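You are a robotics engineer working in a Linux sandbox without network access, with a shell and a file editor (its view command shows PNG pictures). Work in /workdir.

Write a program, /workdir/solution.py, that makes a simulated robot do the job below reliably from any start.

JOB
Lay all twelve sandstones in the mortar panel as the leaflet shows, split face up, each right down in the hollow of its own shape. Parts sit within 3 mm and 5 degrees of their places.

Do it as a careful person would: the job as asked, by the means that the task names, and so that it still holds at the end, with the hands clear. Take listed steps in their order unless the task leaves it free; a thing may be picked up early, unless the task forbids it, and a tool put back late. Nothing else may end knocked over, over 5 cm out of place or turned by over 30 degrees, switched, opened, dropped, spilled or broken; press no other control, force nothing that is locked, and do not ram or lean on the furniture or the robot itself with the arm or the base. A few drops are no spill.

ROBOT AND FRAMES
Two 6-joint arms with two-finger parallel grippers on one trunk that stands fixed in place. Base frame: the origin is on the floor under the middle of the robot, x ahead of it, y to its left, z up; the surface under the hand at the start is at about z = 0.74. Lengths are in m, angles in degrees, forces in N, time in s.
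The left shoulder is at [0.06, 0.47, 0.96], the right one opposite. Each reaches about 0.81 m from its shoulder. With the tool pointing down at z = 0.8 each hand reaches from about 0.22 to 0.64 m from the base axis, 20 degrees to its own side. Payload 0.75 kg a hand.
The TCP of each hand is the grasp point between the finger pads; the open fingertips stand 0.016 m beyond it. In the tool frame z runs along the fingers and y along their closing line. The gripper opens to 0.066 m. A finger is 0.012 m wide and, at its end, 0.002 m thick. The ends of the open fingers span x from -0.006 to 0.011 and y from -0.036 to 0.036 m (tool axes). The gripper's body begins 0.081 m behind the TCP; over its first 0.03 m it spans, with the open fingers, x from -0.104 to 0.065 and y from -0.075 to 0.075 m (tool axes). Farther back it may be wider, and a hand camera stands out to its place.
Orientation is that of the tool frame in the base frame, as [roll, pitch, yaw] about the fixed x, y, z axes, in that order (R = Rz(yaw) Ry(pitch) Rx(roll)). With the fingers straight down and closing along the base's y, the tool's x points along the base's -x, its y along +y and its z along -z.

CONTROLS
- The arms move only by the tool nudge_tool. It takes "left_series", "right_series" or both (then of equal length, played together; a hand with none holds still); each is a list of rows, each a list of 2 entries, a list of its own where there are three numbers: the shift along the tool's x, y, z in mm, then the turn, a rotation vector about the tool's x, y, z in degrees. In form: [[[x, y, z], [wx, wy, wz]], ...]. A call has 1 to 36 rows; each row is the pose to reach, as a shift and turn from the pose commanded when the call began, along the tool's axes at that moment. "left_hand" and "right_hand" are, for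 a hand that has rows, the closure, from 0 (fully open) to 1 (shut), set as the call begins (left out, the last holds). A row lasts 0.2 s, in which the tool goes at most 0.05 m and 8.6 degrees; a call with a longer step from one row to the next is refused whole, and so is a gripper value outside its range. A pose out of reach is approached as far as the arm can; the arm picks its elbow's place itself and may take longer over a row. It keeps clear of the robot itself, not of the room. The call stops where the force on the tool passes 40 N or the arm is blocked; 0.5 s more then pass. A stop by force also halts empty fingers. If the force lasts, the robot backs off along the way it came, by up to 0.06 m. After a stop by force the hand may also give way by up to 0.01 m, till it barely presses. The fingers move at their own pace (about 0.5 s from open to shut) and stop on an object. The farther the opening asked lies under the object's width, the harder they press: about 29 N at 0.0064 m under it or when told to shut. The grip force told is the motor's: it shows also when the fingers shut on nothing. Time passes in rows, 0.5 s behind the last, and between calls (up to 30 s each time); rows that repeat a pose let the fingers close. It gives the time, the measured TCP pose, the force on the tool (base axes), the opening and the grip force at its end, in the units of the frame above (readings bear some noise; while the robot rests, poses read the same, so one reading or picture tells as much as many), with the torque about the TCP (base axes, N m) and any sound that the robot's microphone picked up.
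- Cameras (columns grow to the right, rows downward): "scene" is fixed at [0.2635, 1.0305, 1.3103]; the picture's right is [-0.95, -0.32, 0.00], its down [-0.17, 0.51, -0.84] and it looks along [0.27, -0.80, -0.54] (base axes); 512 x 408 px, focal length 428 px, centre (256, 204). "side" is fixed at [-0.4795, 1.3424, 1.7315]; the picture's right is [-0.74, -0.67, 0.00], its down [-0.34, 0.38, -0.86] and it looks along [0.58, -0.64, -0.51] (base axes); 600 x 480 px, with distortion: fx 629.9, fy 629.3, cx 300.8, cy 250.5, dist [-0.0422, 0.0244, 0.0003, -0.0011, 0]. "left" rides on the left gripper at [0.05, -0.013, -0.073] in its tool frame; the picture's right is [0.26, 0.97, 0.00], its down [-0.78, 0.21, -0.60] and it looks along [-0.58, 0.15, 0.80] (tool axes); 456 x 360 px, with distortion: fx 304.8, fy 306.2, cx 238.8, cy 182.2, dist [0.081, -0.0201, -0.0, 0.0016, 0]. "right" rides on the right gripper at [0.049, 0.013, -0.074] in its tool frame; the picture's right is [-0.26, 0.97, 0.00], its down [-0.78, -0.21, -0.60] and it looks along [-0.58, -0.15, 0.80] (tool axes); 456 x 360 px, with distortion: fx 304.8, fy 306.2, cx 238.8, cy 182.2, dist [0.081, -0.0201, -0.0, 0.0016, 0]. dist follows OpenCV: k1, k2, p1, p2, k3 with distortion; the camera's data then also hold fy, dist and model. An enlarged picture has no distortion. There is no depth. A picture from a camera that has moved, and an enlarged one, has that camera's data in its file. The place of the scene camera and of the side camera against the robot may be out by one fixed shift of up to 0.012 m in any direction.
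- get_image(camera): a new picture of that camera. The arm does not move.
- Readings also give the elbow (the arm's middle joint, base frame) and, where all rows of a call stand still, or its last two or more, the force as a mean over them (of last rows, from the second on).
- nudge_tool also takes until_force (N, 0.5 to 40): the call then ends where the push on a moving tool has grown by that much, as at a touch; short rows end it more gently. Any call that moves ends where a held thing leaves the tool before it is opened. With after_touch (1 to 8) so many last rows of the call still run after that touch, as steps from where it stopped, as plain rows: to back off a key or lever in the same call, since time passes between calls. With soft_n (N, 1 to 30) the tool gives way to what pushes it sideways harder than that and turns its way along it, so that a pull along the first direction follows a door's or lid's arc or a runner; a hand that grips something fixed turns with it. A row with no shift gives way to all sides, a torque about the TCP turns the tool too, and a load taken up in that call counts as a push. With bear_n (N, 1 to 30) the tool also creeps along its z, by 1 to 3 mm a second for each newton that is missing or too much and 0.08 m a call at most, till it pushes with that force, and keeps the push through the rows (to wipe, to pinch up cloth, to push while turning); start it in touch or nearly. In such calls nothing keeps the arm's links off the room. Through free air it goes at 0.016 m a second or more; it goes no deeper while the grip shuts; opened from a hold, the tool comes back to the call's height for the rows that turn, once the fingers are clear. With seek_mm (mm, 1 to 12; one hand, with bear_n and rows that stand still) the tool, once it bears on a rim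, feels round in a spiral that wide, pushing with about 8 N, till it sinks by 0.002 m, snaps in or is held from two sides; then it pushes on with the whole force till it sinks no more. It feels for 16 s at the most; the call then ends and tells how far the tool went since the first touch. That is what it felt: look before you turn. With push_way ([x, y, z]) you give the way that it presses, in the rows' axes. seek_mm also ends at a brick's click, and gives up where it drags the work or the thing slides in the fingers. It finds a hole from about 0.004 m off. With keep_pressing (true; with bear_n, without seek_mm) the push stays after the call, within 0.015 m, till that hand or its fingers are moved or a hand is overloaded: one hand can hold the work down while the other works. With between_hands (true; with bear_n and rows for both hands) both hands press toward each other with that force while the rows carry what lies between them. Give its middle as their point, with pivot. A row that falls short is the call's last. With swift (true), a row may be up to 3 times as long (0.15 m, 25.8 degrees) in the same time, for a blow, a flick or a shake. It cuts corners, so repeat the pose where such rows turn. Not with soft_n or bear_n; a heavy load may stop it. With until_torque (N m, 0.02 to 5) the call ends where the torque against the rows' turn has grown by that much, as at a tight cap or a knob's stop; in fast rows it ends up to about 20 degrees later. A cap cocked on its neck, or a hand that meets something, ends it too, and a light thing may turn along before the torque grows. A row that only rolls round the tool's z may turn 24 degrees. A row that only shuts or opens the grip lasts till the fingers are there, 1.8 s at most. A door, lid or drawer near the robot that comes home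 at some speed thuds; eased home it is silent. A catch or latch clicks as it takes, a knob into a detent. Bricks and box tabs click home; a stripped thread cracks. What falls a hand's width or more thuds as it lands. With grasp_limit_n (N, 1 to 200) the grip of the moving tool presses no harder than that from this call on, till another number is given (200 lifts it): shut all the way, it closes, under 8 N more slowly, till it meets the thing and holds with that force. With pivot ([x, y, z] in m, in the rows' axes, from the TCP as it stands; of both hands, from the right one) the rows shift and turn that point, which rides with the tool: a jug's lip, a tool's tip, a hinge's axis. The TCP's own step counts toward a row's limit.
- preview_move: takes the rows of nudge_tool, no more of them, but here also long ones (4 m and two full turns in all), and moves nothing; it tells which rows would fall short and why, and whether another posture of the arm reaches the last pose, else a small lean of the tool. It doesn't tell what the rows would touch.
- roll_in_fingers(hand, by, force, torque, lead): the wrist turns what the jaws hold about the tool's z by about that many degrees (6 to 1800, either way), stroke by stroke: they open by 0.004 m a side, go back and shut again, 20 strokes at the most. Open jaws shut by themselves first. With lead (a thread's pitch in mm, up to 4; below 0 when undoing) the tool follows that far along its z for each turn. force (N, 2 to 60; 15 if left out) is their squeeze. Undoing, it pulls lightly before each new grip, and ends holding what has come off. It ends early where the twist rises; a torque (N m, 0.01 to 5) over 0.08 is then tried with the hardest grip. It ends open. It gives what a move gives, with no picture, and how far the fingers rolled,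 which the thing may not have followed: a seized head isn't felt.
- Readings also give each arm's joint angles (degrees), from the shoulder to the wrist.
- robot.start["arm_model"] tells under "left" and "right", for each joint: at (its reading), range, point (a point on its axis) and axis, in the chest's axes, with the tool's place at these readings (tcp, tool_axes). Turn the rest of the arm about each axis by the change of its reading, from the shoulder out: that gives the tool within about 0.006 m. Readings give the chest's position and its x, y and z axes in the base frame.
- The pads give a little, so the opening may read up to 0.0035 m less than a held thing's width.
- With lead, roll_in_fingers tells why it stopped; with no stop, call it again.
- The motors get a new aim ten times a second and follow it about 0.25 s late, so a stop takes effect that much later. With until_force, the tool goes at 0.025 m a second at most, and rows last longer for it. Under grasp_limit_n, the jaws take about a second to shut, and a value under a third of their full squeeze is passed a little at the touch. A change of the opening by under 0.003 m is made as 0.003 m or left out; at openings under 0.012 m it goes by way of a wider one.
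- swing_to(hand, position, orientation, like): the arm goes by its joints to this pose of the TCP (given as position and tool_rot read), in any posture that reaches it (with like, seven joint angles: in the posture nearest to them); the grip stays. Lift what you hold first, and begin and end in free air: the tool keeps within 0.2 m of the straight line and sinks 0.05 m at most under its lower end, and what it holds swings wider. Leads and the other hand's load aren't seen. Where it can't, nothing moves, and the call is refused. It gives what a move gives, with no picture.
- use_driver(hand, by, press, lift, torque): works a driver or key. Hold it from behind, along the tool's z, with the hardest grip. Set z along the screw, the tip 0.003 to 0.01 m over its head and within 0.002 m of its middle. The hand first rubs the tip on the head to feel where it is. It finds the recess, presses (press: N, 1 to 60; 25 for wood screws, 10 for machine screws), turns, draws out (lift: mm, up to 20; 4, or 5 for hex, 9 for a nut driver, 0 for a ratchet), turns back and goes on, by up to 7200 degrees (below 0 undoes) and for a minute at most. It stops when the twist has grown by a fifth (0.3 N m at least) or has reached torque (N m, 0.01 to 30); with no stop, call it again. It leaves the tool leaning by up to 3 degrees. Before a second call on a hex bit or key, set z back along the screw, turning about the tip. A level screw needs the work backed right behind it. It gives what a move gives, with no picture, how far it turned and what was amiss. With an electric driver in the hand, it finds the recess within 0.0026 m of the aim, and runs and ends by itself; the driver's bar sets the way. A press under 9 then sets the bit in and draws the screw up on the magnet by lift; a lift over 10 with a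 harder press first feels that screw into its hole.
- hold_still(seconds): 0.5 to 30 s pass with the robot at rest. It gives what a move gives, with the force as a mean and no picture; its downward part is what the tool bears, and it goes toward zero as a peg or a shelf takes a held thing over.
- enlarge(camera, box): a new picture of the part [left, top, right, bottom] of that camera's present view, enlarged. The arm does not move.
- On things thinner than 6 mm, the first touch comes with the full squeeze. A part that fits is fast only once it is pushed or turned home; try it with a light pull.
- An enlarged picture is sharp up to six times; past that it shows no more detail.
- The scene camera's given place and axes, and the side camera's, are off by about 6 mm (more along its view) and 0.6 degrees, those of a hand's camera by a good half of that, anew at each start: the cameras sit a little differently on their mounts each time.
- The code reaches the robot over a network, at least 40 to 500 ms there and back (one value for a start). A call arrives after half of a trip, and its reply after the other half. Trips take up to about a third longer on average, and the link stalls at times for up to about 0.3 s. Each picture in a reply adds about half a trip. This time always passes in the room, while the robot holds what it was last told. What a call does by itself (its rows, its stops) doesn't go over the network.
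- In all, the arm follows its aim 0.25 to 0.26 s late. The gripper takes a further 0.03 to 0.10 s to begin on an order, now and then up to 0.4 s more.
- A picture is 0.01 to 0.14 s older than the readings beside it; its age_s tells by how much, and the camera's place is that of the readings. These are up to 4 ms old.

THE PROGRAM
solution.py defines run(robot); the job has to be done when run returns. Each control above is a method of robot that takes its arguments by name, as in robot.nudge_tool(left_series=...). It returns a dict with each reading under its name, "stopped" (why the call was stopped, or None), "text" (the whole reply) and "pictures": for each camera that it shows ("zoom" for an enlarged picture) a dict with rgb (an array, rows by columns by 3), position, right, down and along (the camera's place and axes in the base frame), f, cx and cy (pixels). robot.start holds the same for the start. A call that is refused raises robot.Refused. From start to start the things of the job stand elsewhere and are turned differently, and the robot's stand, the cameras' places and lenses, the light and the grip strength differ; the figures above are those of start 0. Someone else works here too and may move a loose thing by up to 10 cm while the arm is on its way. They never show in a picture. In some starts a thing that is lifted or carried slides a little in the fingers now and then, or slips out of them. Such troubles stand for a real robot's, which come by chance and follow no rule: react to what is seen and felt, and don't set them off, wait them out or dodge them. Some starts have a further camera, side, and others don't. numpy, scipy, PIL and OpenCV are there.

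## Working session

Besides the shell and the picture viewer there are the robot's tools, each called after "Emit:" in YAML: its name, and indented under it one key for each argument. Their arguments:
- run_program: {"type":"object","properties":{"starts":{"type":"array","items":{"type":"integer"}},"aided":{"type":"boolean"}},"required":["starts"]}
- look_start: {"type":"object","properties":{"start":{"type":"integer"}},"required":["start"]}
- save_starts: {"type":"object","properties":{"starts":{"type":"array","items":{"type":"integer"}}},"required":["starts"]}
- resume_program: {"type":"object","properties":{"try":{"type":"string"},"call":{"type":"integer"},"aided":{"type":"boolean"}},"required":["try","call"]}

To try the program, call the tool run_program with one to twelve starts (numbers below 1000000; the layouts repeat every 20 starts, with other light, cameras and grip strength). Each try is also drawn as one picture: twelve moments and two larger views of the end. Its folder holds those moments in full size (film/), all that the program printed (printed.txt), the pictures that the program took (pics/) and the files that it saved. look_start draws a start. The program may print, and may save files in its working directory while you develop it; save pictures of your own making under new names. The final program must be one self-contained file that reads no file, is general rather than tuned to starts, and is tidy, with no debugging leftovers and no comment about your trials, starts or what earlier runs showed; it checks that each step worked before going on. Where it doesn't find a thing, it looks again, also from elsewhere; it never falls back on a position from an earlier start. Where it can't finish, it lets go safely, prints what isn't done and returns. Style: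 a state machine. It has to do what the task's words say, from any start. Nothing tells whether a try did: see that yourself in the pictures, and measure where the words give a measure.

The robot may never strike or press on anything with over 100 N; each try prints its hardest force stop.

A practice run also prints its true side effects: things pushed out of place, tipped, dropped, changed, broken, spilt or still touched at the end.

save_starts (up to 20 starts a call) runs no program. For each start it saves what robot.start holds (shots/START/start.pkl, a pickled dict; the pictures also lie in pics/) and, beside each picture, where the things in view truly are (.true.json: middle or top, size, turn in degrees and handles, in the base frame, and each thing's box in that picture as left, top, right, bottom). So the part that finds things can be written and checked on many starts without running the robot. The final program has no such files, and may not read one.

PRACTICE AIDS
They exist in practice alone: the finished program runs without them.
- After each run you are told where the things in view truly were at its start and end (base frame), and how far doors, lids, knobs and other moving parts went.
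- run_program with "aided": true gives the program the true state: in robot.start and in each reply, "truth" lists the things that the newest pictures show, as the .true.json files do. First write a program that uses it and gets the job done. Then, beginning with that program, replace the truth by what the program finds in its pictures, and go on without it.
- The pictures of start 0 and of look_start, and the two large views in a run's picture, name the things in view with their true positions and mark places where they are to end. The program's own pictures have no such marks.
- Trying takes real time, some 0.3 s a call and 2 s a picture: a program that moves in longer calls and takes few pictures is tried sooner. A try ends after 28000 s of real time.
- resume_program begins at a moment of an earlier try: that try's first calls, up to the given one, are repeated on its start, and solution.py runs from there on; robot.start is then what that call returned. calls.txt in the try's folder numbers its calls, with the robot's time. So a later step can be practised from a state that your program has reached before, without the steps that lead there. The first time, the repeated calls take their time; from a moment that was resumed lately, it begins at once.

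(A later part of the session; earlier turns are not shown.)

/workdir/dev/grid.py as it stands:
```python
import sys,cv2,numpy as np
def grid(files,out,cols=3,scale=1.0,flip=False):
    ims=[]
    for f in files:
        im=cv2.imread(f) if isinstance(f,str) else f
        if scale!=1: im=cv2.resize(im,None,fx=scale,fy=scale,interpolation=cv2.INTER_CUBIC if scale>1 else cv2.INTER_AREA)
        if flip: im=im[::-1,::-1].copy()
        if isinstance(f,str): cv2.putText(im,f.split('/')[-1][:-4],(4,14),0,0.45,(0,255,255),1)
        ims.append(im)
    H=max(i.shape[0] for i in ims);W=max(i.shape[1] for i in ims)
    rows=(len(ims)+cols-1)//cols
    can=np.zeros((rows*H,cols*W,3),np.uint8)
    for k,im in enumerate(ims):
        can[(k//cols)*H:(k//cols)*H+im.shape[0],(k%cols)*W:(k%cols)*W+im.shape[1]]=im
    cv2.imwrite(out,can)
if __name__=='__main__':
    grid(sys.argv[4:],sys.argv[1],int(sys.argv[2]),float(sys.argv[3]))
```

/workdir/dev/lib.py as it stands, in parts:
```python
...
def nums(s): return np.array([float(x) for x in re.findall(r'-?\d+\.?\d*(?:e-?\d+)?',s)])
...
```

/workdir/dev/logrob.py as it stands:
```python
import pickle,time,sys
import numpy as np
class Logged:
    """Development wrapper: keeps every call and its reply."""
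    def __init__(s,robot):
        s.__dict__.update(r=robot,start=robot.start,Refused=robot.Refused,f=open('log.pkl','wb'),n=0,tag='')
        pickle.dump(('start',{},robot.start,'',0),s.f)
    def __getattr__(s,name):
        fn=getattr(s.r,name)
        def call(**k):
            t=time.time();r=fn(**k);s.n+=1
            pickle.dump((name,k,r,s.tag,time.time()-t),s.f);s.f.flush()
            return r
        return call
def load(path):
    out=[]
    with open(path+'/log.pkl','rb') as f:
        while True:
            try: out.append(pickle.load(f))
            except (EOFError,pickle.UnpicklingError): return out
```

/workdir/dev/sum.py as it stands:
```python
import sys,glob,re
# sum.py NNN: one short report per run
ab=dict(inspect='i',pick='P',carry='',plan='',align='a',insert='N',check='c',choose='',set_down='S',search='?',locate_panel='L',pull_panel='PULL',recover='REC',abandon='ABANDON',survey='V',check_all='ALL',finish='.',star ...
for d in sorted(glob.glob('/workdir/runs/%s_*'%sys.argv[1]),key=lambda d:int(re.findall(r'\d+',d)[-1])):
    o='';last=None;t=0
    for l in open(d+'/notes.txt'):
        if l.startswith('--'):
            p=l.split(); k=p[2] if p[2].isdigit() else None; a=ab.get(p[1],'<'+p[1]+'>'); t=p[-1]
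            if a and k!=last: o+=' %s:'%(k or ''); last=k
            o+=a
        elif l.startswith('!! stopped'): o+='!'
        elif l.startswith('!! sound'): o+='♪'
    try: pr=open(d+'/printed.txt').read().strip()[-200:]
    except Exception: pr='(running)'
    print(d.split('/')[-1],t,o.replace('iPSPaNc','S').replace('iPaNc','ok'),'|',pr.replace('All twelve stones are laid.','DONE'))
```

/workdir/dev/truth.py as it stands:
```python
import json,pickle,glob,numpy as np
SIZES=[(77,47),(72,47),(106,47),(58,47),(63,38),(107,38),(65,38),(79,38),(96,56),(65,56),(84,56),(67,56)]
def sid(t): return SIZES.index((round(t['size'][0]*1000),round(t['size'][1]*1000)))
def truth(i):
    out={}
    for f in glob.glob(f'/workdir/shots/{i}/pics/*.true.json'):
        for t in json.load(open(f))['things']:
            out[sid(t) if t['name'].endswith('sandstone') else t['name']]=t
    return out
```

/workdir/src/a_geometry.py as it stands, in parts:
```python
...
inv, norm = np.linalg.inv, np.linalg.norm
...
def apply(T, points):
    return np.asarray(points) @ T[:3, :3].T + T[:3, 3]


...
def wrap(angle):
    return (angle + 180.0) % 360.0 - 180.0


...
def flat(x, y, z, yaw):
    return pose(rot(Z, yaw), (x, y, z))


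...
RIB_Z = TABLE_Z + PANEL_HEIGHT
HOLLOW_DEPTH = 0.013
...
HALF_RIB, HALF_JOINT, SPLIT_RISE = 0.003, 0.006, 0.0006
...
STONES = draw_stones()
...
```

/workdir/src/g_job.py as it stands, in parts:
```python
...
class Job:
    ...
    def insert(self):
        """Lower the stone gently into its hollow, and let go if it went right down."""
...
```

Emit:
run_program:
  starts: [88,54,55,67,40,41,42,43,45,36,37,53]

```text
start 88: the program ran to its end; ended at 1800 s after 655 calls; force stops 0; side effects: none; picture: runs/025_start88/film.png
truly, at the start (base frame, m): mortar panel middle [0.501, 0.055, 0.753], turned -178.0 degrees; orange sandstone middle [0.442, -0.32, 0.764], turned -75.0 degrees; cream sandstone middle [0.48, 0.563, 0.764], turned -71.0 degrees; brown sandstone middle [0.683, -0.245, 0.763], turned 71.0 degrees; yellow sandstone middle [0.622, 0.528, 0.764], turned -95.0 degrees; beige sandstone middle [0.528, -0.245, 0.764], turned -177.0 degrees; red sandstone middle [0.524, -0.192, 0.765], turned 179.0 degrees; yellow sandstone middle [0.34, 0.454, 0.752], turned 99.0 degrees; cream sandstone middle [0.636, 0.351, 0.764], turned 21.0 degrees; brown sandstone middle [0.657, -0.15, 0.765], turned 6.0 degrees; yellow sandstone middle [0.426, 0.386, 0.764], turned -20.0 degrees; beige sandstone middle [0.53, 0.403, 0.764], turned 92.0 degrees; orange sandstone middle [0.39, -0.176, 0.765], turned 90.0 degrees; second stone board middle [0.53, -0.205, 0.746], turned -90.0 degrees; teal t-shirt middle [0.445, -0.498, 0.762], its own corners (two of the hem, then the upper outer ends) [[0.468, -0.549, 0.743], [0.439, -0.494, 0.742], [0.507, -0.466, 0.741], [0.33, -0.542, 0.741]], the middle of its top edge [0.41, -0.453, 0.742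], 22% lying open
truly, at the end (base frame, m): mortar panel middle [0.475, 0.08, 0.753], turned -177.0 degrees; orange sandstone middle [0.579, 0.141, 0.765], turned -177.0 degrees; cream sandstone middle [0.503, 0.137, 0.765], turned -177.0 degrees; brown sandstone middle [0.428, 0.132, 0.766], turned -176.0 degrees; yellow sandstone middle [0.35, 0.128, 0.765], turned -176.0 degrees; beige sandstone middle [0.599, 0.083, 0.765], turned -178.0 degrees; red sandstone middle [0.516, 0.078, 0.766], turned -176.0 degrees; yellow sandstone middle [0.43, 0.074, 0.765], turned -177.0 degrees; cream sandstone middle [0.358, 0.07, 0.765], turned -177.0 degrees; brown sandstone middle [0.596, 0.027, 0.766], turned -177.0 degrees; yellow sandstone middle [0.518, 0.024, 0.765], turned -177.0 degrees; beige sandstone middle [0.433, 0.019, 0.765], turned -177.0 degrees; orange sandstone middle [0.353, 0.013, 0.766], turned -177.0 degrees; teal t-shirt middle [0.445, -0.498, 0.762], its own corners (two of the hem, then the upper outer ends) [[0.468, -0.549, 0.743], [0.439, -0.494, 0.742], [0.507, -0.466, 0.741], [0.33, -0.542, 0.741]], the middle of its top edge [0.41, -0.453, 0.742], 22% lying open; first stone board middle [0.53, 0.465, 0.746], turned -90.0 degrees; second stone board middle [0.53, -0.205, 0.746], turned -90.0 degrees
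All twelve stones are laid.

start 54: the program ran to its end; ended at 2211 s after 827 calls; force stops 0; side effects: none; picture: runs/025_start54/film.png
truly, at the start (base frame, m): mortar panel middle [0.5, 0.13, 0.753], turned -90.0 degrees; orange sandstone middle [0.382, -0.266, 0.764], turned 145.0 degrees; cream sandstone middle [0.53, 0.527, 0.764], turned 87.0 degrees; brown sandstone middle [0.626, -0.287, 0.765], turned 114.0 degrees; yellow sandstone middle [0.681, 0.552, 0.762], turned -117.0 degrees; beige sandstone middle [0.536, -0.303, 0.764], turned 19.0 degrees; red sandstone middle [0.574, -0.149, 0.765], turned 42.0 degrees; yellow sandstone middle [0.397, 0.564, 0.764], turned -118.0 degrees; cream sandstone middle [0.657, 0.413, 0.764], turned -16.0 degrees; brown sandstone middle [0.675, -0.156, 0.762], turned -89.0 degrees; yellow sandstone middle [0.389, 0.413, 0.764], turned -87.0 degrees; beige sandstone middle [0.516, 0.425, 0.764], turned -11.0 degrees; orange sandstone middle [0.403, -0.164, 0.765], turned -115.0 degrees; second stone board middle [0.523, -0.198, 0.746], turned -89.0 degrees; teal t-shirt middle [0.445, -0.498, 0.762], its own corners (two of the hem, then the upper outer ends) [[0.468, -0.549, 0.743], [0.439, -0.494, 0.742], [0.507, -0.466, 0.741], [0.33, -0.542, 0.741]], the middle of its top edge [0.41, -0.453, 0.742], 22% lying open
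truly, at the end (base frame, m): mortar panel middle [0.48, 0.143, 0.753], turned -90.0 degrees; orange sandstone middle [0.427, 0.252, 0.765], turned -90.0 degrees; cream sandstone middle [0.426, 0.173, 0.765], turned -91.0 degrees; brown sandstone middle [0.426, 0.1, 0.766], turned -91.0 degrees; yellow sandstone middle [0.424, 0.021, 0.765], turned -91.0 degrees; beige sandstone middle [0.485, 0.268, 0.765], turned -89.0 degrees; red sandstone middle [0.485, 0.184, 0.766], turned -90.0 degrees; yellow sandstone middle [0.484, 0.096, 0.765], turned -90.0 degrees; cream sandstone middle [0.483, 0.027, 0.765], turned -90.0 degrees; brown sandstone middle [0.539, 0.259, 0.766], turned -90.0 degrees; yellow sandstone middle [0.539, 0.183, 0.765], turned -91.0 degrees; beige sandstone middle [0.539, 0.096, 0.765], turned -91.0 degrees; orange sandstone middle [0.539, 0.016, 0.766], turned -91.0 degrees; teal t-shirt middle [0.445, -0.498, 0.762], its own corners (two of the hem, then the upper outer ends) [[0.468, -0.549, 0.743], [0.439, -0.494, 0.742], [0.507, -0.466, 0.741], [0.33, -0.542, 0.741]], the middle of its top edge [0.41, -0.453, 0.742], 22% lying open; first stone board middle [0.53, 0.465, 0.746], turned -90.0 degrees; second stone board middle [0.523, -0.198, 0.746], turned -89.0 degrees
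All twelve stones are laid.

start 55: the program ran to its end; ended at 1669 s after 590 calls; force stops 0; side effects: none; picture: runs/025_start55/film.png
truly, at the start (base frame, m): mortar panel middle [0.501, 0.14, 0.753], turned -93.0 degrees; orange sandstone middle [0.382, -0.235, 0.763], turned 18.0 degrees; cream sandstone middle [0.496, 0.578, 0.764], turned -58.0 degrees; brown sandstone middle [0.613, -0.228, 0.765], turned 11.0 degrees; yellow sandstone middle [0.622, 0.537, 0.764], turned 71.0 degrees; beige sandstone middle [0.568, -0.316, 0.764], turned -4.0 degrees; red sandstone middle [0.534, -0.129, 0.765], turned -95.0 degrees; yellow sandstone middle [0.408, 0.481, 0.764], turned -140.0 degrees; cream sandstone middle [0.628, 0.438, 0.764], turned -164.0 degrees; brown sandstone middle [0.626, -0.132, 0.765], turned -88.0 degrees; yellow sandstone middle [0.344, 0.383, 0.758], turned -72.0 degrees; beige sandstone middle [0.515, 0.41, 0.764], turned 92.0 degrees; orange sandstone middle [0.442, -0.127, 0.765], turned -97.0 degrees; second stone board middle [0.532, -0.192, 0.746], turned -92.0 degrees; teal t-shirt middle [0.445, -0.498, 0.762], its own corners (two of the hem, then the upper outer ends) [[0.469, -0.548, 0.743], [0.44, -0.494, 0.742], [0.507, -0.465, 0.741], [0.33, -0.542, 0.741]], the middle of its top edge [0.41, -0.452, 0.742], 22% lying open
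truly, at the end (base frame, m): mortar panel middle [0.484, 0.151, 0.753], turned -93.0 degrees; orange sandstone middle [0.434, 0.263, 0.765], turned -93.0 degrees; cream sandstone middle [0.432, 0.183, 0.765], turned -93.0 degrees; brown sandstone middle [0.428, 0.109, 0.766], turned -93.0 degrees; yellow sandstone middle [0.424, 0.031, 0.765], turned -93.0 degrees; beige sandstone middle [0.495, 0.275, 0.765], turned -93.0 degrees; red sandstone middle [0.491, 0.192, 0.766], turned -93.0 degrees; yellow sandstone middle [0.487, 0.104, 0.765], turned -93.0 degrees; cream sandstone middle [0.483, 0.034, 0.765], turned -93.0 degrees; brown sandstone middle [0.55, 0.266, 0.766], turned -93.0 degrees; yellow sandstone middle [0.545, 0.19, 0.765], turned -93.0 degrees; beige sandstone middle [0.541, 0.102, 0.765], turned -93.0 degrees; orange sandstone middle [0.536, 0.021, 0.766], turned -93.0 degrees; teal t-shirt middle [0.445, -0.498, 0.762], its own corners (two of the hem, then the upper outer ends) [[0.469, -0.548, 0.743], [0.44, -0.494, 0.742], [0.507, -0.465, 0.741], [0.33, -0.542, 0.741]], the middle of its top edge [0.41, -0.452, 0.742], 22% lying open; first stone board middle [0.515, 0.472, 0.746], turned -90.0 degrees; second stone board middle [0.532, -0.192, 0.746], turned -92.0 degrees
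All twelve stones are laid.

start 67: the program ran to its end; ended at 1777 s after 619 calls; force stops 0; side effects: none; picture: runs/025_start67/film.png
truly, at the start (base frame, m): mortar panel middle [0.504, 0.139, 0.753], turned -87.0 degrees; orange sandstone middle [0.419, -0.31, 0.764], turned 149.0 degrees; cream sandstone middle [0.481, 0.521, 0.764], turned 164.0 degrees; brown sandstone middle [0.654, -0.296, 0.765], turned -110.0 degrees; yellow sandstone middle [0.68, 0.537, 0.762], turned -16.0 degrees; beige sandstone middle [0.517, -0.327, 0.764], turned 99.0 degrees; red sandstone middle [0.53, -0.142, 0.765], turned -93.0 degrees; yellow sandstone middle [0.377, 0.489, 0.762], turned -161.0 degrees; cream sandstone middle [0.643, 0.372, 0.764], turned 166.0 degrees; brown sandstone middle [0.676, -0.144, 0.765], turned -129.0 degrees; yellow sandstone middle [0.38, 0.396, 0.762], turned -105.0 degrees; beige sandstone middle [0.542, 0.394, 0.764], turned 87.0 degrees; orange sandstone middle [0.408, -0.2, 0.765], turned 166.0 degrees; second stone board middle [0.53, -0.205, 0.746], turned -90.0 degrees; teal t-shirt middle [0.445, -0.498, 0.762], its own corners (two of the hem, then the upper outer ends) [[0.469, -0.548, 0.743], [0.44, -0.494, 0.742], [0.507, -0.465, 0.741], [0.33, -0.542, 0.741]], the middle of its top edge [0.41, -0.452, 0.742], 22% lying open
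truly, at the end (base frame, m): mortar panel middle [0.485, 0.15, 0.753], turned -88.0 degrees; orange sandstone middle [0.427, 0.255, 0.765], turned -88.0 degrees; cream sandstone middle [0.429, 0.176, 0.765], turned -88.0 degrees; brown sandstone middle [0.433, 0.102, 0.766], turned -88.0 degrees; yellow sandstone middle [0.436, 0.024, 0.765], turned -88.0 degrees; beige sandstone middle [0.484, 0.274, 0.765], turned -88.0 degrees; red sandstone middle [0.488, 0.19, 0.766], turned -88.0 degrees; yellow sandstone middle [0.491, 0.104, 0.765], turned -88.0 degrees; cream sandstone middle [0.494, 0.034, 0.765], turned -88.0 degrees; brown sandstone middle [0.54, 0.269, 0.766], turned -88.0 degrees; yellow sandstone middle [0.543, 0.192, 0.765], turned -88.0 degrees; beige sandstone middle [0.545, 0.105, 0.765], turned -88.0 degrees; orange sandstone middle [0.55, 0.024, 0.766], turned -88.0 degrees; teal t-shirt middle [0.445, -0.498, 0.762], its own corners (two of the hem, then the upper outer ends) [[0.469, -0.548, 0.743], [0.44, -0.494, 0.742], [0.507, -0.465, 0.741], [0.33, -0.542, 0.741]], the middle of its top edge [0.41, -0.452, 0.742], 22% lying open; first stone board middle [0.53, 0.465, 0.746], turned -90.0 degrees; second stone board middle [0.53, -0.205, 0.746], turned -90.0 degrees
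All twelve stones are laid.

start 40: the program ran to its end; ended at 1578 s after 624 calls; force stops 0; side effects: none; picture: runs/025_start40/film.png
truly, at the start (base frame, m): mortar panel middle [0.483, 0.192, 0.753], turned -30.0 degrees; orange sandstone middle [0.383, -0.211, 0.764], turned -63.0 degrees; cream sandstone middle [0.551, 0.622, 0.764], turned -144.0 degrees; brown sandstone middle [0.667, -0.212, 0.764], turned -130.0 degrees; yellow sandstone middle [0.675, 0.617, 0.764], turned 54.0 degrees; beige sandstone middle [0.563, -0.271, 0.764], turned -91.0 degrees; red sandstone middle [0.517, -0.083, 0.765], turned -93.0 degrees; yellow sandstone middle [0.395, 0.615, 0.764], turned -48.0 degrees; cream sandstone middle [0.663, 0.509, 0.764], turned 128.0 degrees; brown sandstone middle [0.636, -0.114, 0.765], turned 166.0 degrees; yellow sandstone middle [0.445, 0.427, 0.764], turned -107.0 degrees; beige sandstone middle [0.557, 0.513, 0.764], turned -2.0 degrees; orange sandstone middle [0.382, -0.091, 0.765], turned 14.0 degrees; second stone board middle [0.518, -0.145, 0.746], turned -90.0 degrees; teal t-shirt middle [0.445, -0.448, 0.762], its own corners (two of the hem, then the upper outer ends) [[0.468, -0.499, 0.743], [0.439, -0.444, 0.742], [0.507, -0.416, 0.741], [0.33, -0.492, 0.741]], the middle of its top edge [0.41, -0.403, 0.742], 22% lying open
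truly, at the end (base frame, m): mortar panel middle [0.483, 0.192, 0.753], turned -31.0 degrees; orange sandstone middle [0.362, 0.201, 0.765], turned -31.0 degrees; cream sandstone middle [0.431, 0.159, 0.765], turned -30.0 degrees; brown sandstone middle [0.494, 0.123, 0.766], turned -31.0 degrees; yellow sandstone middle [0.561, 0.081, 0.765], turned -31.0 degrees; beige sandstone middle [0.378, 0.259, 0.765], turned -31.0 degrees; red sandstone middle [0.45, 0.216, 0.766], turned -30.0 degrees; yellow sandstone middle [0.526, 0.173, 0.765], turned -31.0 degrees; cream sandstone middle [0.585, 0.137, 0.765], turned -30.0 degrees; brown sandstone middle [0.411, 0.303, 0.766], turned -30.0 degrees; yellow sandstone middle [0.478, 0.263, 0.765], turned -31.0 degrees; beige sandstone middle [0.551, 0.22, 0.765], turned -31.0 degrees; orange sandstone middle [0.621, 0.178, 0.766], turned -30.0 degrees; teal t-shirt middle [0.445, -0.448, 0.762], its own corners (two of the hem, then the upper outer ends) [[0.468, -0.499, 0.743], [0.439, -0.444, 0.742], [0.507, -0.416, 0.741], [0.33, -0.492, 0.741]], the middle of its top edge [0.41, -0.403, 0.742], 22% lying open; first stone board middle [0.53, 0.515, 0.746], turned -90.0 degrees
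All twelve stones are laid.

start 41: the program ran to its end; ended at 1789 s after 707 calls; force stops 0; side effects: none; picture: runs/025_start41/film.png
truly, at the start (base frame, m): mortar panel middle [0.504, 0.186, 0.753], turned -94.0 degrees; orange sandstone middle [0.469, -0.228, 0.764], turned -90.0 degrees; cream sandstone middle [0.53, 0.589, 0.764], turned 86.0 degrees; brown sandstone middle [0.635, -0.284, 0.765], turned -49.0 degrees; yellow sandstone middle [0.653, 0.606, 0.764], turned -101.0 degrees; beige sandstone middle [0.538, -0.224, 0.764], turned 92.0 degrees; red sandstone middle [0.589, -0.049, 0.765], turned -172.0 degrees; yellow sandstone middle [0.447, 0.555, 0.764], turned -174.0 degrees; cream sandstone middle [0.641, 0.482, 0.764], turned 122.0 degrees; brown sandstone middle [0.641, -0.139, 0.765], turned 98.0 degrees; yellow sandstone middle [0.436, 0.438, 0.764], turned -24.0 degrees; beige sandstone middle [0.528, 0.464, 0.764], turned 91.0 degrees; orange sandstone middle [0.39, -0.109, 0.762], turned 73.0 degrees; second stone board middle [0.54, -0.162, 0.746], turned -92.0 degrees; teal t-shirt middle [0.445, -0.448, 0.762], its own corners (two of the hem, then the upper outer ends) [[0.468, -0.499, 0.743], [0.439, -0.444, 0.742], [0.507, -0.416, 0.741], [0.33, -0.492, 0.741]], the middle of its top edge [0.41, -0.403, 0.742], 22% lying open
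truly, at the end (base frame, m): mortar panel middle [0.503, 0.186, 0.753], turned -94.0 degrees; orange sandstone middle [0.456, 0.297, 0.765], turned -94.0 degrees; cream sandstone middle [0.452, 0.219, 0.765], turned -94.0 degrees; brown sandstone middle [0.446, 0.146, 0.766], turned -94.0 degrees; yellow sandstone middle [0.442, 0.067, 0.765], turned -94.0 degrees; beige sandstone middle [0.517, 0.31, 0.765], turned -94.0 degrees; red sandstone middle [0.512, 0.227, 0.766], turned -94.0 degrees; yellow sandstone middle [0.505, 0.139, 0.765], turned -94.0 degrees; cream sandstone middle [0.502, 0.07, 0.765], turned -94.0 degrees; brown sandstone middle [0.569, 0.3, 0.766], turned -94.0 degrees; yellow sandstone middle [0.566, 0.223, 0.765], turned -94.0 degrees; beige sandstone middle [0.56, 0.137, 0.765], turned -94.0 degrees; orange sandstone middle [0.554, 0.056, 0.766], turned -94.0 degrees; teal t-shirt middle [0.445, -0.448, 0.762], its own corners (two of the hem, then the upper outer ends) [[0.468, -0.499, 0.743], [0.439, -0.444, 0.742], [0.507, -0.416, 0.741], [0.33, -0.492, 0.741]], the middle of its top edge [0.41, -0.403, 0.742], 22% lying open; first stone board middle [0.529, 0.527, 0.746], turned -91.0 degrees
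All twelve stones are laid.

start 42: the program ran to its end; ended at 1716 s after 618 calls; force stops 0; side effects: none; picture: runs/025_start42/film.png
truly, at the start (base frame, m): mortar panel middle [0.5, 0.18, 0.753], turned -90.0 degrees; orange sandstone middle [0.392, -0.276, 0.764], turned -149.0 degrees; cream sandstone middle [0.52, 0.637, 0.764], turned 167.0 degrees; brown sandstone middle [0.616, -0.181, 0.765], turned 9.0 degrees; yellow sandstone middle [0.624, 0.597, 0.764], turned -95.0 degrees; beige sandstone middle [0.506, -0.247, 0.764], turned -171.0 degrees; red sandstone middle [0.511, -0.075, 0.765], turned -101.0 degrees; yellow sandstone middle [0.34, 0.572, 0.752], turned 137.0 degrees; cream sandstone middle [0.624, 0.472, 0.764], turned 85.0 degrees; brown sandstone middle [0.605, -0.086, 0.765], turned 60.0 degrees; yellow sandstone middle [0.355, 0.476, 0.758], turned 23.0 degrees; beige sandstone middle [0.532, 0.472, 0.764], turned 92.0 degrees; orange sandstone middle [0.417, -0.132, 0.765], turned 177.0 degrees; second stone board middle [0.53, -0.155, 0.746], turned -90.0 degrees; teal t-shirt middle [0.445, -0.448, 0.762], its own corners (two of the hem, then the upper outer ends) [[0.468, -0.499, 0.743], [0.439, -0.444, 0.742], [0.507, -0.416, 0.741], [0.33, -0.492, 0.741]], the middle of its top edge [0.41, -0.403, 0.742], 22% lying open
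truly, at the end (base frame, m): mortar panel middle [0.5, 0.18, 0.753], turned -90.0 degrees; orange sandstone middle [0.444, 0.289, 0.765], turned -90.0 degrees; cream sandstone middle [0.445, 0.209, 0.765], turned -91.0 degrees; brown sandstone middle [0.444, 0.136, 0.766], turned -90.0 degrees; yellow sandstone middle [0.446, 0.059, 0.765], turned -90.0 degrees; beige sandstone middle [0.505, 0.306, 0.765], turned -90.0 degrees; red sandstone middle [0.504, 0.221, 0.766], turned -90.0 degrees; yellow sandstone middle [0.506, 0.133, 0.765], turned -90.0 degrees; cream sandstone middle [0.504, 0.063, 0.765], turned -90.0 degrees; brown sandstone middle [0.559, 0.299, 0.766], turned -90.0 degrees; yellow sandstone middle [0.559, 0.221, 0.765], turned -90.0 degrees; beige sandstone middle [0.56, 0.136, 0.765], turned -90.0 degrees; orange sandstone middle [0.559, 0.053, 0.766], turned -91.0 degrees; teal t-shirt middle [0.445, -0.448, 0.762], its own corners (two of the hem, then the upper outer ends) [[0.468, -0.499, 0.743], [0.439, -0.444, 0.742], [0.507, -0.416, 0.741], [0.33, -0.492, 0.741]], the middle of its top edge [0.41, -0.403, 0.742], 22% lying open; first stone board middle [0.532, 0.534, 0.746], turned -90.0 degrees
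All twelve stones are laid.

start 43: the program ran to its end; ended at 1684 s after 626 calls; force stops 0; side effects: none; picture: runs/025_start43/film.png
truly, at the start (base frame, m): mortar panel middle [0.486, 0.139, 0.753], turned 17.0 degrees; orange sandstone middle [0.416, -0.201, 0.764], turned -2.0 degrees; cream sandstone middle [0.507, 0.518, 0.764], turned 6.0 degrees; brown sandstone middle [0.66, -0.247, 0.764], turned -4.0 degrees; yellow sandstone middle [0.632, 0.606, 0.764], turned -112.0 degrees; beige sandstone middle [0.549, -0.242, 0.764], turned -16.0 degrees; red sandstone middle [0.52, -0.105, 0.765], turned -96.0 degrees; yellow sandstone middle [0.381, 0.545, 0.76], turned 153.0 degrees; cream sandstone middle [0.626, 0.496, 0.764], turned -179.0 degrees; brown sandstone middle [0.652, -0.101, 0.765], turned -24.0 degrees; yellow sandstone middle [0.342, 0.422, 0.752], turned -72.0 degrees; beige sandstone middle [0.517, 0.425, 0.764], turned -170.0 degrees; orange sandstone middle [0.435, -0.091, 0.765], turned -12.0 degrees; second stone board middle [0.517, -0.167, 0.746], turned -93.0 degrees; teal t-shirt middle [0.445, -0.448, 0.762], its own corners (two of the hem, then the upper outer ends) [[0.468, -0.499, 0.743], [0.439, -0.444, 0.742], [0.507, -0.416, 0.741], [0.33, -0.492, 0.741]], the middle of its top edge [0.41, -0.403, 0.742], 22% lying open
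truly, at the end (base frame, m): mortar panel middle [0.485, 0.14, 0.753], turned 16.0 degrees; orange sandstone middle [0.396, 0.056, 0.765], turned 16.0 degrees; cream sandstone middle [0.472, 0.081, 0.765], turned 16.0 degrees; brown sandstone middle [0.544, 0.1, 0.766], turned 17.0 degrees; yellow sandstone middle [0.619, 0.121, 0.765], turned 16.0 degrees; beige sandstone middle [0.364, 0.11, 0.765], turned 16.0 degrees; red sandstone middle [0.445, 0.134, 0.766], turned 16.0 degrees; yellow sandstone middle [0.528, 0.157, 0.765], turned 17.0 degrees; cream sandstone middle [0.597, 0.177, 0.765], turned 16.0 degrees; brown sandstone middle [0.355, 0.163, 0.766], turned 16.0 degrees; yellow sandstone middle [0.429, 0.186, 0.765], turned 17.0 degrees; beige sandstone middle [0.513, 0.209, 0.765], turned 16.0 degrees; orange sandstone middle [0.592, 0.231, 0.766], turned 16.0 degrees; teal t-shirt middle [0.445, -0.448, 0.762], its own corners (two of the hem, then the upper outer ends) [[0.468, -0.499, 0.743], [0.439, -0.444, 0.742], [0.507, -0.416, 0.741], [0.33, -0.492, 0.741]], the middle of its top edge [0.41, -0.403, 0.742], 22% lying open; first stone board middle [0.537, 0.511, 0.746], turned -87.0 degrees; second stone board middle [0.517, -0.167, 0.746], turned -93.0 degrees
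All twelve stones are laid.

start 45: the program ran to its end; ended at 1555 s after 584 calls; force stops 0; side effects: none; picture: runs/025_start45/film.png
truly, at the start (base frame, m): mortar panel middle [0.48, 0.217, 0.753], turned 174.0 degrees; orange sandstone middle [0.418, -0.209, 0.764], turned 51.0 degrees; cream sandstone middle [0.52, 0.573, 0.764], turned 90.0 degrees; brown sandstone middle [0.651, -0.157, 0.765], turned -179.0 degrees; yellow sandstone middle [0.634, 0.552, 0.764], turned 78.0 degrees; beige sandstone middle [0.533, -0.23, 0.764], turned -76.0 degrees; red sandstone middle [0.555, -0.071, 0.765], turned -90.0 degrees; yellow sandstone middle [0.415, 0.522, 0.764], turned -26.0 degrees; cream sandstone middle [0.596, 0.394, 0.764], turned -22.0 degrees; brown sandstone middle [0.63, -0.073, 0.765], turned -83.0 degrees; yellow sandstone middle [0.362, 0.422, 0.759], turned 42.0 degrees; beige sandstone middle [0.475, 0.43, 0.764], turned 1.0 degrees; orange sandstone middle [0.447, -0.083, 0.765], turned -92.0 degrees; second stone board middle [0.542, -0.14, 0.746], turned -87.0 degrees; teal t-shirt middle [0.445, -0.448, 0.762], its own corners (two of the hem, then the upper outer ends) [[0.468, -0.499, 0.743], [0.439, -0.444, 0.742], [0.507, -0.416, 0.741], [0.33, -0.492, 0.741]], the middle of its top edge [0.41, -0.403, 0.742], 22% lying open
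truly, at the end (base frame, m): mortar panel middle [0.48, 0.217, 0.753], turned 174.0 degrees; orange sandstone middle [0.592, 0.261, 0.765], turned 174.0 degrees; cream sandstone middle [0.515, 0.269, 0.765], turned 174.0 degrees; brown sandstone middle [0.44, 0.275, 0.766], turned 174.0 degrees; yellow sandstone middle [0.362, 0.282, 0.765], turned 174.0 degrees; beige sandstone middle [0.602, 0.2, 0.765], turned 174.0 degrees; red sandstone middle [0.52, 0.208, 0.766], turned 175.0 degrees; yellow sandstone middle [0.432, 0.216, 0.765], turned 175.0 degrees; cream sandstone middle [0.362, 0.223, 0.765], turned 174.0 degrees; brown sandstone middle [0.59, 0.147, 0.766], turned 174.0 degrees; yellow sandstone middle [0.515, 0.153, 0.765], turned 174.0 degrees; beige sandstone middle [0.427, 0.162, 0.765], turned 174.0 degrees; orange sandstone middle [0.348, 0.171, 0.766], turned 175.0 degrees; teal t-shirt middle [0.445, -0.448, 0.762], its own corners (two of the hem, then the upper outer ends) [[0.468, -0.499, 0.743], [0.439, -0.444, 0.742], [0.507, -0.416, 0.741], [0.33, -0.492, 0.741]], the middle of its top edge [0.41, -0.403, 0.742], 22% lying open; first stone board middle [0.523, 0.51, 0.746], turned -87.0 degrees
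All twelve stones are laid.

start 36: the program ran to its end; ended at 1829 s after 648 calls; force stops 0; side effects: none; picture: runs/025_start36/film.png
truly, at the start (base frame, m): mortar panel middle [0.503, 0.18, 0.753], turned -92.0 degrees; orange sandstone middle [0.384, -0.262, 0.764], turned 65.0 degrees; cream sandstone middle [0.51, 0.58, 0.764], turned 55.0 degrees; brown sandstone middle [0.669, -0.187, 0.765], turned -12.0 degrees; yellow sandstone middle [0.679, 0.631, 0.762], turned -138.0 degrees; beige sandstone middle [0.489, -0.256, 0.764], turned 94.0 degrees; red sandstone middle [0.53, -0.092, 0.765], turned -93.0 degrees; yellow sandstone middle [0.406, 0.57, 0.764], turned 24.0 degrees; cream sandstone middle [0.636, 0.483, 0.764], turned -72.0 degrees; brown sandstone middle [0.622, -0.092, 0.765], turned -86.0 degrees; yellow sandstone middle [0.411, 0.479, 0.764], turned -129.0 degrees; beige sandstone middle [0.54, 0.457, 0.764], turned 96.0 degrees; orange sandstone middle [0.46, -0.139, 0.765], turned 161.0 degrees; second stone board middle [0.53, -0.155, 0.746], turned -90.0 degrees; teal t-shirt middle [0.445, -0.448, 0.762], its own corners (two of the hem, then the upper outer ends) [[0.469, -0.498, 0.743], [0.439, -0.444, 0.742], [0.507, -0.415, 0.741], [0.33, -0.492, 0.741]], the middle of its top edge [0.41, -0.402, 0.742], 22% lying open
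truly, at the end (base frame, m): mortar panel middle [0.503, 0.18, 0.753], turned -92.0 degrees; orange sandstone middle [0.451, 0.291, 0.765], turned -91.0 degrees; cream sandstone middle [0.45, 0.21, 0.765], turned -91.0 degrees; brown sandstone middle [0.448, 0.138, 0.766], turned -91.0 degrees; yellow sandstone middle [0.447, 0.06, 0.765], turned -91.0 degrees; beige sandstone middle [0.511, 0.305, 0.765], turned -91.0 degrees; red sandstone middle [0.508, 0.221, 0.766], turned -92.0 degrees; yellow sandstone middle [0.508, 0.135, 0.765], turned -92.0 degrees; cream sandstone middle [0.505, 0.064, 0.765], turned -91.0 degrees; brown sandstone middle [0.565, 0.297, 0.766], turned -91.0 degrees; yellow sandstone middle [0.562, 0.221, 0.765], turned -91.0 degrees; beige sandstone middle [0.562, 0.132, 0.765], turned -92.0 degrees; orange sandstone middle [0.558, 0.053, 0.766], turned -92.0 degrees; teal t-shirt middle [0.445, -0.448, 0.762], its own corners (two of the hem, then the upper outer ends) [[0.469, -0.498, 0.743], [0.439, -0.444, 0.742], [0.507, -0.415, 0.741], [0.33, -0.492, 0.741]], the middle of its top edge [0.41, -0.402, 0.742], 22% lying open; first stone board middle [0.536, 0.52, 0.746], turned -86.0 degrees; second stone board middle [0.53, -0.155, 0.746], turned -90.0 degrees
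All twelve stones are laid.

start 37: the program ran to its end; ended at 1503 s after 570 calls; force stops 0; side effects: none; picture: runs/025_start37/film.png
truly, at the start (base frame, m): mortar panel middle [0.5, 0.18, 0.753], turned -90.0 degrees; orange sandstone middle [0.394, -0.276, 0.764], turned -125.0 degrees; cream sandstone middle [0.498, 0.584, 0.764], turned 90.0 degrees; brown sandstone middle [0.624, -0.278, 0.765], turned -137.0 degrees; yellow sandstone middle [0.59, 0.588, 0.764], turned -92.0 degrees; beige sandstone middle [0.523, -0.149, 0.764], turned 43.0 degrees; red sandstone middle [0.525, -0.064, 0.765], turned -17.0 degrees; yellow sandstone middle [0.33, 0.619, 0.759], turned -165.0 degrees; cream sandstone middle [0.648, 0.497, 0.764], turned 20.0 degrees; brown sandstone middle [0.649, -0.134, 0.765], turned -125.0 degrees; yellow sandstone middle [0.408, 0.527, 0.764], turned -174.0 degrees; beige sandstone middle [0.53, 0.448, 0.764], turned -65.0 degrees; orange sandstone middle [0.413, -0.078, 0.765], turned -29.0 degrees; second stone board middle [0.53, -0.155, 0.746], turned -90.0 degrees
truly, at the end (base frame, m): mortar panel middle [0.5, 0.18, 0.753], turned -90.0 degrees; orange sandstone middle [0.446, 0.289, 0.765], turned -90.0 degrees; cream sandstone middle [0.445, 0.209, 0.765], turned -91.0 degrees; brown sandstone middle [0.446, 0.136, 0.766], turned -90.0 degrees; yellow sandstone middle [0.445, 0.057, 0.765], turned -90.0 degrees; beige sandstone middle [0.504, 0.303, 0.765], turned -90.0 degrees; red sandstone middle [0.504, 0.22, 0.766], turned -90.0 degrees; yellow sandstone middle [0.506, 0.134, 0.765], turned -90.0 degrees; cream sandstone middle [0.505, 0.063, 0.765], turned -90.0 degrees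; brown sandstone middle [0.558, 0.297, 0.766], turned -90.0 degrees; yellow sandstone middle [0.558, 0.222, 0.765], turned -90.0 degrees; beige sandstone middle [0.558, 0.135, 0.765], turned -90.0 degrees; orange sandstone middle [0.558, 0.053, 0.766], turned -89.0 degrees; teal t-shirt middle [0.445, -0.448, 0.762], its own corners (two of the hem, then the upper outer ends) [[0.468, -0.499, 0.743], [0.439, -0.444, 0.742], [0.507, -0.416, 0.741], [0.33, -0.492, 0.741]], the middle of its top edge [0.41, -0.403, 0.742], 22% lying open; first stone board middle [0.501, 0.521, 0.746], turned -87.0 degrees
All twelve stones are laid.

start 53: the program ran to its end; ended at 1683 s after 654 calls; force stops 0; side effects: none; picture: runs/025_start53/film.png
truly, at the start (base frame, m): mortar panel middle [0.474, 0.217, 0.753], turned -20.0 degrees; orange sandstone middle [0.384, -0.201, 0.763], turned 115.0 degrees; cream sandstone middle [0.53, 0.577, 0.764], turned 87.0 degrees; brown sandstone middle [0.646, -0.261, 0.765], turned 76.0 degrees; yellow sandstone middle [0.673, 0.603, 0.764], turned 157.0 degrees; beige sandstone middle [0.535, -0.241, 0.764], turned 177.0 degrees; red sandstone middle [0.526, -0.084, 0.765], turned -90.0 degrees; yellow sandstone middle [0.365, 0.587, 0.759], turned 9.0 degrees; cream sandstone middle [0.6, 0.434, 0.764], turned -118.0 degrees; brown sandstone middle [0.618, -0.078, 0.765], turned -83.0 degrees; yellow sandstone middle [0.361, 0.486, 0.752], turned 87.0 degrees; beige sandstone middle [0.485, 0.447, 0.764], turned 169.0 degrees; orange sandstone middle [0.397, -0.096, 0.765], turned 73.0 degrees; second stone board middle [0.53, -0.146, 0.746], turned -87.0 degrees; teal t-shirt middle [0.445, -0.448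, 0.762], its own corners (two of the hem, then the upper outer ends) [[0.468, -0.499, 0.743], [0.439, -0.444, 0.742], [0.507, -0.416, 0.741], [0.33, -0.492, 0.741]], the middle of its top edge [0.41, -0.403, 0.742], 22% lying open
truly, at the end (base frame, m): mortar panel middle [0.474, 0.217, 0.753], turned -20.0 degrees; orange sandstone middle [0.352, 0.203, 0.765], turned -20.0 degrees; cream sandstone middle [0.428, 0.175, 0.765], turned -21.0 degrees; brown sandstone middle [0.497, 0.15, 0.766], turned -20.0 degrees; yellow sandstone middle [0.569, 0.123, 0.765], turned -20.0 degrees; beige sandstone middle [0.359, 0.264, 0.765], turned -20.0 degrees; red sandstone middle [0.437, 0.234, 0.766], turned -20.0 degrees; yellow sandstone middle [0.519, 0.204, 0.765], turned -20.0 degrees; cream sandstone middle [0.585, 0.181, 0.765], turned -20.0 degrees; brown sandstone middle [0.383, 0.313, 0.766], turned -20.0 degrees; yellow sandstone middle [0.457, 0.287, 0.765], turned -20.0 degrees; beige sandstone middle [0.537, 0.255, 0.765], turned -20.0 degrees; orange sandstone middle [0.613, 0.228, 0.766], turned -21.0 degrees; teal t-shirt middle [0.445, -0.448, 0.762], its own corners (two of the hem, then the upper outer ends) [[0.468, -0.499, 0.743], [0.439, -0.444, 0.742], [0.507, -0.416, 0.741], [0.33, -0.492, 0.741]], the middle of its top edge [0.41, -0.403, 0.742], 22% lying open; first stone board middle [0.53, 0.515, 0.746], turned -90.0 degrees
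All twelve stones are laid.
```

```bash
cd /workdir; grep -c truly runs/025_start88/printed.txt; python dev/sum.py 025; grep -h "   bow" runs/025_*/notes.txt | head -20; cat > dev/judge.py <<'E'
import sys; sys.path.insert(0,'/workdir/dev')
from lib import *
# lines "name: px py pyaw | x y z yaw; ..." (mm) -> error against the nearest seat
ALL=[]
def judge(line):
    name,line=line.split(':'); p,rest=line.split('|'); p=nums(p); P=flat(p[0]/1e3,p[1]/1e3,RIB_Z,p[2]); N=np.array([nums(it) for it in rest.split(';')])
    mids=np.array([s.seat[:2,3]+(s.outline.min(0)+s.outline.max(0))/2 for s in STONES]); out=[]
    for n in N:
        q=apply(inv(P),n[:3]/1e3); k=int(np.argmin(norm(q[:2]-mids,axis=1)))
        out.append((k,*((q[:2]-mids[k])*1000),(q[2]+HOLLOW_DEPTH-(STONES[k].height-SPLIT_RISE)/2)*1000,wrap(n[3]-p[2])))
    o=np.array(sorted(out)); ALL.append(o); d=norm(o[:,1:3],axis=1)
    print(name,'order ok' if [x[0] for x in out]==[8,9,10,11,4,5,6,7,0,1,2,3] else 'ORDER %s'%[x[0] for x in out],'max xy %.1f (stone %d) z %.1f yaw %.0f'%(d.max(),d.argmax(),abs(o[:,3]).max(),abs(o[:,4]).max()),d.round(1))
for l in sys.stdin:
    if '|' in l: judge(l)
print('mean by stone\n',np.mean(ALL,0).T[1:3].round(1),'\nstd',np.std(ALL,0).T[1:3].round(1))
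E
cat > /tmp/j025.txt <<'E'
88: 475 80 -177 | 579 141 765 -177; 503 137 765 -177; 428 132 766 -176; 350 128 765 -176; 599 83 765 -178; 516 78 766 -176; 430 74 765 -177; 358 70 765 -177; 596 27 766 -177; 518 24 765 -177; 433 19 765 -177; 353 13 766 -177
54: 480 143 -90 | 427 252 765 -90; 426 173 765 -91; 426 100 766 -91; 424 21 765 -91; 485 268 765 -89; 485 184 766 -90; 484 96 765 -90; 483 27 765 -90; 539 259 766 -90; 539 183 765 -91; 539 96 765 -91; 539 16 766 -91
55: 484 151 -93 | 434 263 765 -93; 432 183 765 -93; 428 109 766 -93; 424 31 765 -93; 495 275 765 -93; 491 192 766 -93; 487 104 765 -93; 483 34 765 -93; 550 266 766 -93; 545 190 765 -93; 541 102 765 -93; 536 21 766 -93
67: 485 150 -88 | 427 255 765 -88; 429 176 765 -88; 433 102 766 -88; 436 24 765 -88; 484 274 765 -88; 488 190 766 -88; 491 104 765 -88; 494 34 765 -88; 540 269 766 -88; 543 192 765 -88; 545 105 765 -88; 550 24 766 -88
40: 483 192 -31 | 362 201 765 -31; 431 159 765 -30; 494 123 766 -31; 561 81 765 -31; 378 259 765 -31; 450 216 766 -30; 526 173 765 -31; 585 137 765 -30; 411 303 766 -30; 478 263 765 -31; 551 220 765 -31; 621 178 766 -30
41: 503 186 -94 | 456 297 765 -94; 452 219 765 -94; 446 146 766 -94; 442 67 765 -94; 517 310 765 -94; 512 227 766 -94; 505 139 765 -94; 502 70 765 -94; 569 300 766 -94; 566 223 765 -94; 560 137 765 -94; 554 56 766 -94
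42: 500 180 -90 | 444 289 765 -90; 445 209 765 -91; 444 136 766 -90; 446 59 765 -90; 505 306 765 -90; 504 221 766 -90; 506 133 765 -90; 504 63 765 -90; 559 299 766 -90; 559 221 765 -90; 560 136 765 -90; 559 53 766 -91
43: 485 140 16 | 396 56 765 16; 472 81 765 16; 544 100 766 17; 619 121 765 16; 364 110 765 16; 445 134 766 16; 528 157 765 17; 597 177 765 16; 355 163 766 16; 429 186 765 17; 513 209 765 16; 592 231 766 16
45: 480 217 174 | 592 261 765 174; 515 269 765 174; 440 275 766 174; 362 282 765 174; 602 200 765 174; 520 208 766 175; 432 216 765 175; 362 223 765 174; 590 147 766 174; 515 153 765 174; 427 162 765 174; 348 171 766 175
36: 503 180 -92 | 451 291 765 -91; 450 210 765 -91; 448 138 766 -91; 447 60 765 -91; 511 305 765 -91; 508 221 766 -92; 508 135 765 -92; 505 64 765 -91; 565 297 766 -91; 562 221 765 -91; 562 132 765 -92; 558 53 766 -92
37: 500 180 -90 | 446 289 765 -90; 445 209 765 -91; 446 136 766 -90; 445 57 765 -90; 504 303 765 -90; 504 220 766 -90; 506 134 765 -90; 505 63 765 -90; 558 297 766 -90; 558 222 765 -90; 558 135 765 -90; 558 53 766 -89
53: 474 217 -20 | 352 203 765 -20; 428 175 765 -21; 497 150 766 -20; 569 123 765 -20; 359 264 765 -20; 437 234 766 -20; 519 204 765 -20; 585 181 765 -20; 383 313 766 -20; 457 287 765 -20; 537 255 765 -20; 613 228 766 -21
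E
python dev/judge.py < /tmp/j025.txt
```

```text
0
025_start36 t=1822 FCV 0:i<push>iPSok 1:ok 2:ok 3:iPSok 4:iPSok 5:iPSok 6:ok 7:ok 8:iPSok 9:iPaaNc 10:iPS!REC?iPSok 11:iPSokALL 9:icALL :. | DONE
025_start37 t=1498 FCV 0:iPSok 1:ok 2:ok 3:ok 4:iPSok 5:iPSok 6:iP!REC?ok 7:ok 8:iPSok 9:ok 10:iPSok 11:okALL :. | DONE
025_start40 t=1572 FCV 0:iPSiPi?ok 1:ok 2:ok 3:iPSok 4:iPSok 5:iPSok 6:ok 7:iPSok 8:iPSok 9:ok 10:iPSok 11:okALL :. | DONE
025_start41 t=1782 FCV 0:i<push>iPSiPi?ok 1:ok 2:ok 3:iPSok 4:i??PSok 5:iPSok 6:ok 7:iPSok 8:iPSok 9:ok 10:iPSokok 11:iPSokALL :. | DONE
025_start42 t=1711 FCV 0:iPSok 1:ok 2:ok 3:iPSok 4:iPSok 5:iPSok 6:ok 7:iP!REC?iP!REC?ok 8:iPSok 9:ok 10:iPSok 11:okALL :. | DONE
025_start43 t=1675 FCV 0:i<push>i<push>iPSok 1:ok 2:ok 3:ok 4:iPi?iPSok 5:iPSok 6:ok 7:ok 8:ok 9:ok 10:iPSok 11:iPSiP!REC?okALL :. | DONE
025_start45 t=1551 FCV 0:i<push>iPSok 1:iPaNaNc 2:ok 3:ok 4:iPSok 5:iPSok 6:ok 7:ok 8:iPSok 9:ok 10:iPSiP!REC?ok 11:okALL :. | DONE
025_start53 t=1676 FCV 0:i<push>iPSok 1:ok 2:ok 3:iPSok 4:iPSok 5:iPSok 6:ok 7:ok 8:iPSiP!REC?ok 9:ok 10:iPSok 11:iPSiPokALL :. | DONE
025_start54 t=2205 FCV 0:PULLLi 5:iPS 0:i 10:iPS 0:i<push>i<push>iPSok 1:iPiPiPiPok 2:ok 3:iPSiPiPiPiPiPiPok 4:iPiPSok 5:iPSiPok 6:iPok 7:ok 8:i?iPSiPok 9:ok 10:ok 11:iPSiPokALL :. | DONE
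025_start55 t=1663 FCV 0:PULLLiPSok 1:ok 2:ok 3:ok 4:iPSok 5:iPSok 6:iPaNaNc 7:ok 8:iPSok 9:ok 10:iPSok 11:okALL :. | DONE
025_start67 t=1768 FCV 0:PULLLiPSok 1:ok 2:ok 3:iPSok 4:iPSok 5:iPSok 6:ok 7:iPSok 8:iPSok 9:ok 10:ok 11:okALL :. | DONE
025_start88 t=1794 FCV 0:PULLLPULLPULLiPSiPaNaSok 1:ok 2:ok 3:iPaNaNc 4:iPSok 5:iPSok 6:?PaNc 7:ok 8:iPSok 9:ok 10:?<push>iPSok 11:okALL :. | DONE
   bow [np.float64(5.119739899187903), np.float64(5.075128840688392), np.float64(5.0376131090592855), np.float64(36.14606317804259)]
88 order ok max xy 2.3 (stone 3) z 0.5 yaw 1 [0.6 1.3 0.8 2.3 1.2 1.4 1.6 0.8 1.4 1.8 0.9 0.3]
54 order ok max xy 2.2 (stone 10) z 0.5 yaw 1 [1.5 1.  1.1 0.  0.6 1.6 0.7 1.7 1.8 0.8 2.2 1.6]
55 order ok max xy 1.9 (stone 5) z 0.5 yaw 0 [1.2 1.2 0.5 0.3 0.2 1.9 1.  0.6 1.8 0.9 0.8 0.9]
67 order ok max xy 2.0 (stone 11) z 0.5 yaw 0 [0.5 1.1 1.3 1.9 1.4 0.4 0.4 0.7 1.1 1.6 1.3 2. ]
40 order ok max xy 2.0 (stone 2) z 0.5 yaw 1 [1.7 0.7 2.  1.5 1.2 1.5 1.4 1.4 0.3 1.9 1.  1.5]
41 order ok max xy 2.8 (stone 7) z 0.5 yaw 0 [1.4 1.3 1.6 1.3 0.8 2.6 0.8 2.8 0.6 1.3 1.3 2. ]
42 order ok max xy 2.1 (stone 2) z 0.5 yaw 1 [1.5 0.  2.1 0.  1.4 1.6 1.6 0.5 1.8 0.6 1.9 1.7]
43 order ok max xy 1.8 (stone 8) z 0.5 yaw 1 [1.5 0.7 0.4 1.4 0.1 1.  0.5 1.  1.8 1.5 0.6 1.2]
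45 order ok max xy 2.7 (stone 11) z 0.5 yaw 1 [1.2 1.1 1.6 0.8 1.6 1.3 1.9 2.2 1.6 0.9 1.2 2.7]
36 order ok max xy 2.8 (stone 11) z 0.5 yaw 1 [1.9 2.5 1.6 2.1 1.  1.9 2.7 1.8 1.7 1.4 1.6 2.8]
37 order ok max xy 1.7 (stone 4) z 0.5 yaw 1 [1.1 1.4 1.3 1.  1.7 0.7 1.6 0.5 1.1 0.6 1.2 0.6]
53 order ok max xy 1.9 (stone 8) z 0.5 yaw 1 [0.8 1.4 1.8 1.1 0.6 1.6 1.3 0.4 1.9 0.9 0.8 1.8]
mean by stone
 [[-0.4 -0.1 -0.2 -0.4  0.3 -1.3 -0.2 -0.1 -0.3  0.4 -0.5  0.2]
 [-0.4  0.   0.1  0.1 -0.2 -0.1  0.6  0.5 -0.5 -0.   0.3  0.4]] 
std [[1.  1.  1.1 0.9 0.8 0.5 0.8 0.8 1.  0.9 0.9 1. ]
 [0.7 0.8 1.  0.9 0.7 0.8 1.1 1.1 0.9 0.8 0.7 1.3]]
```

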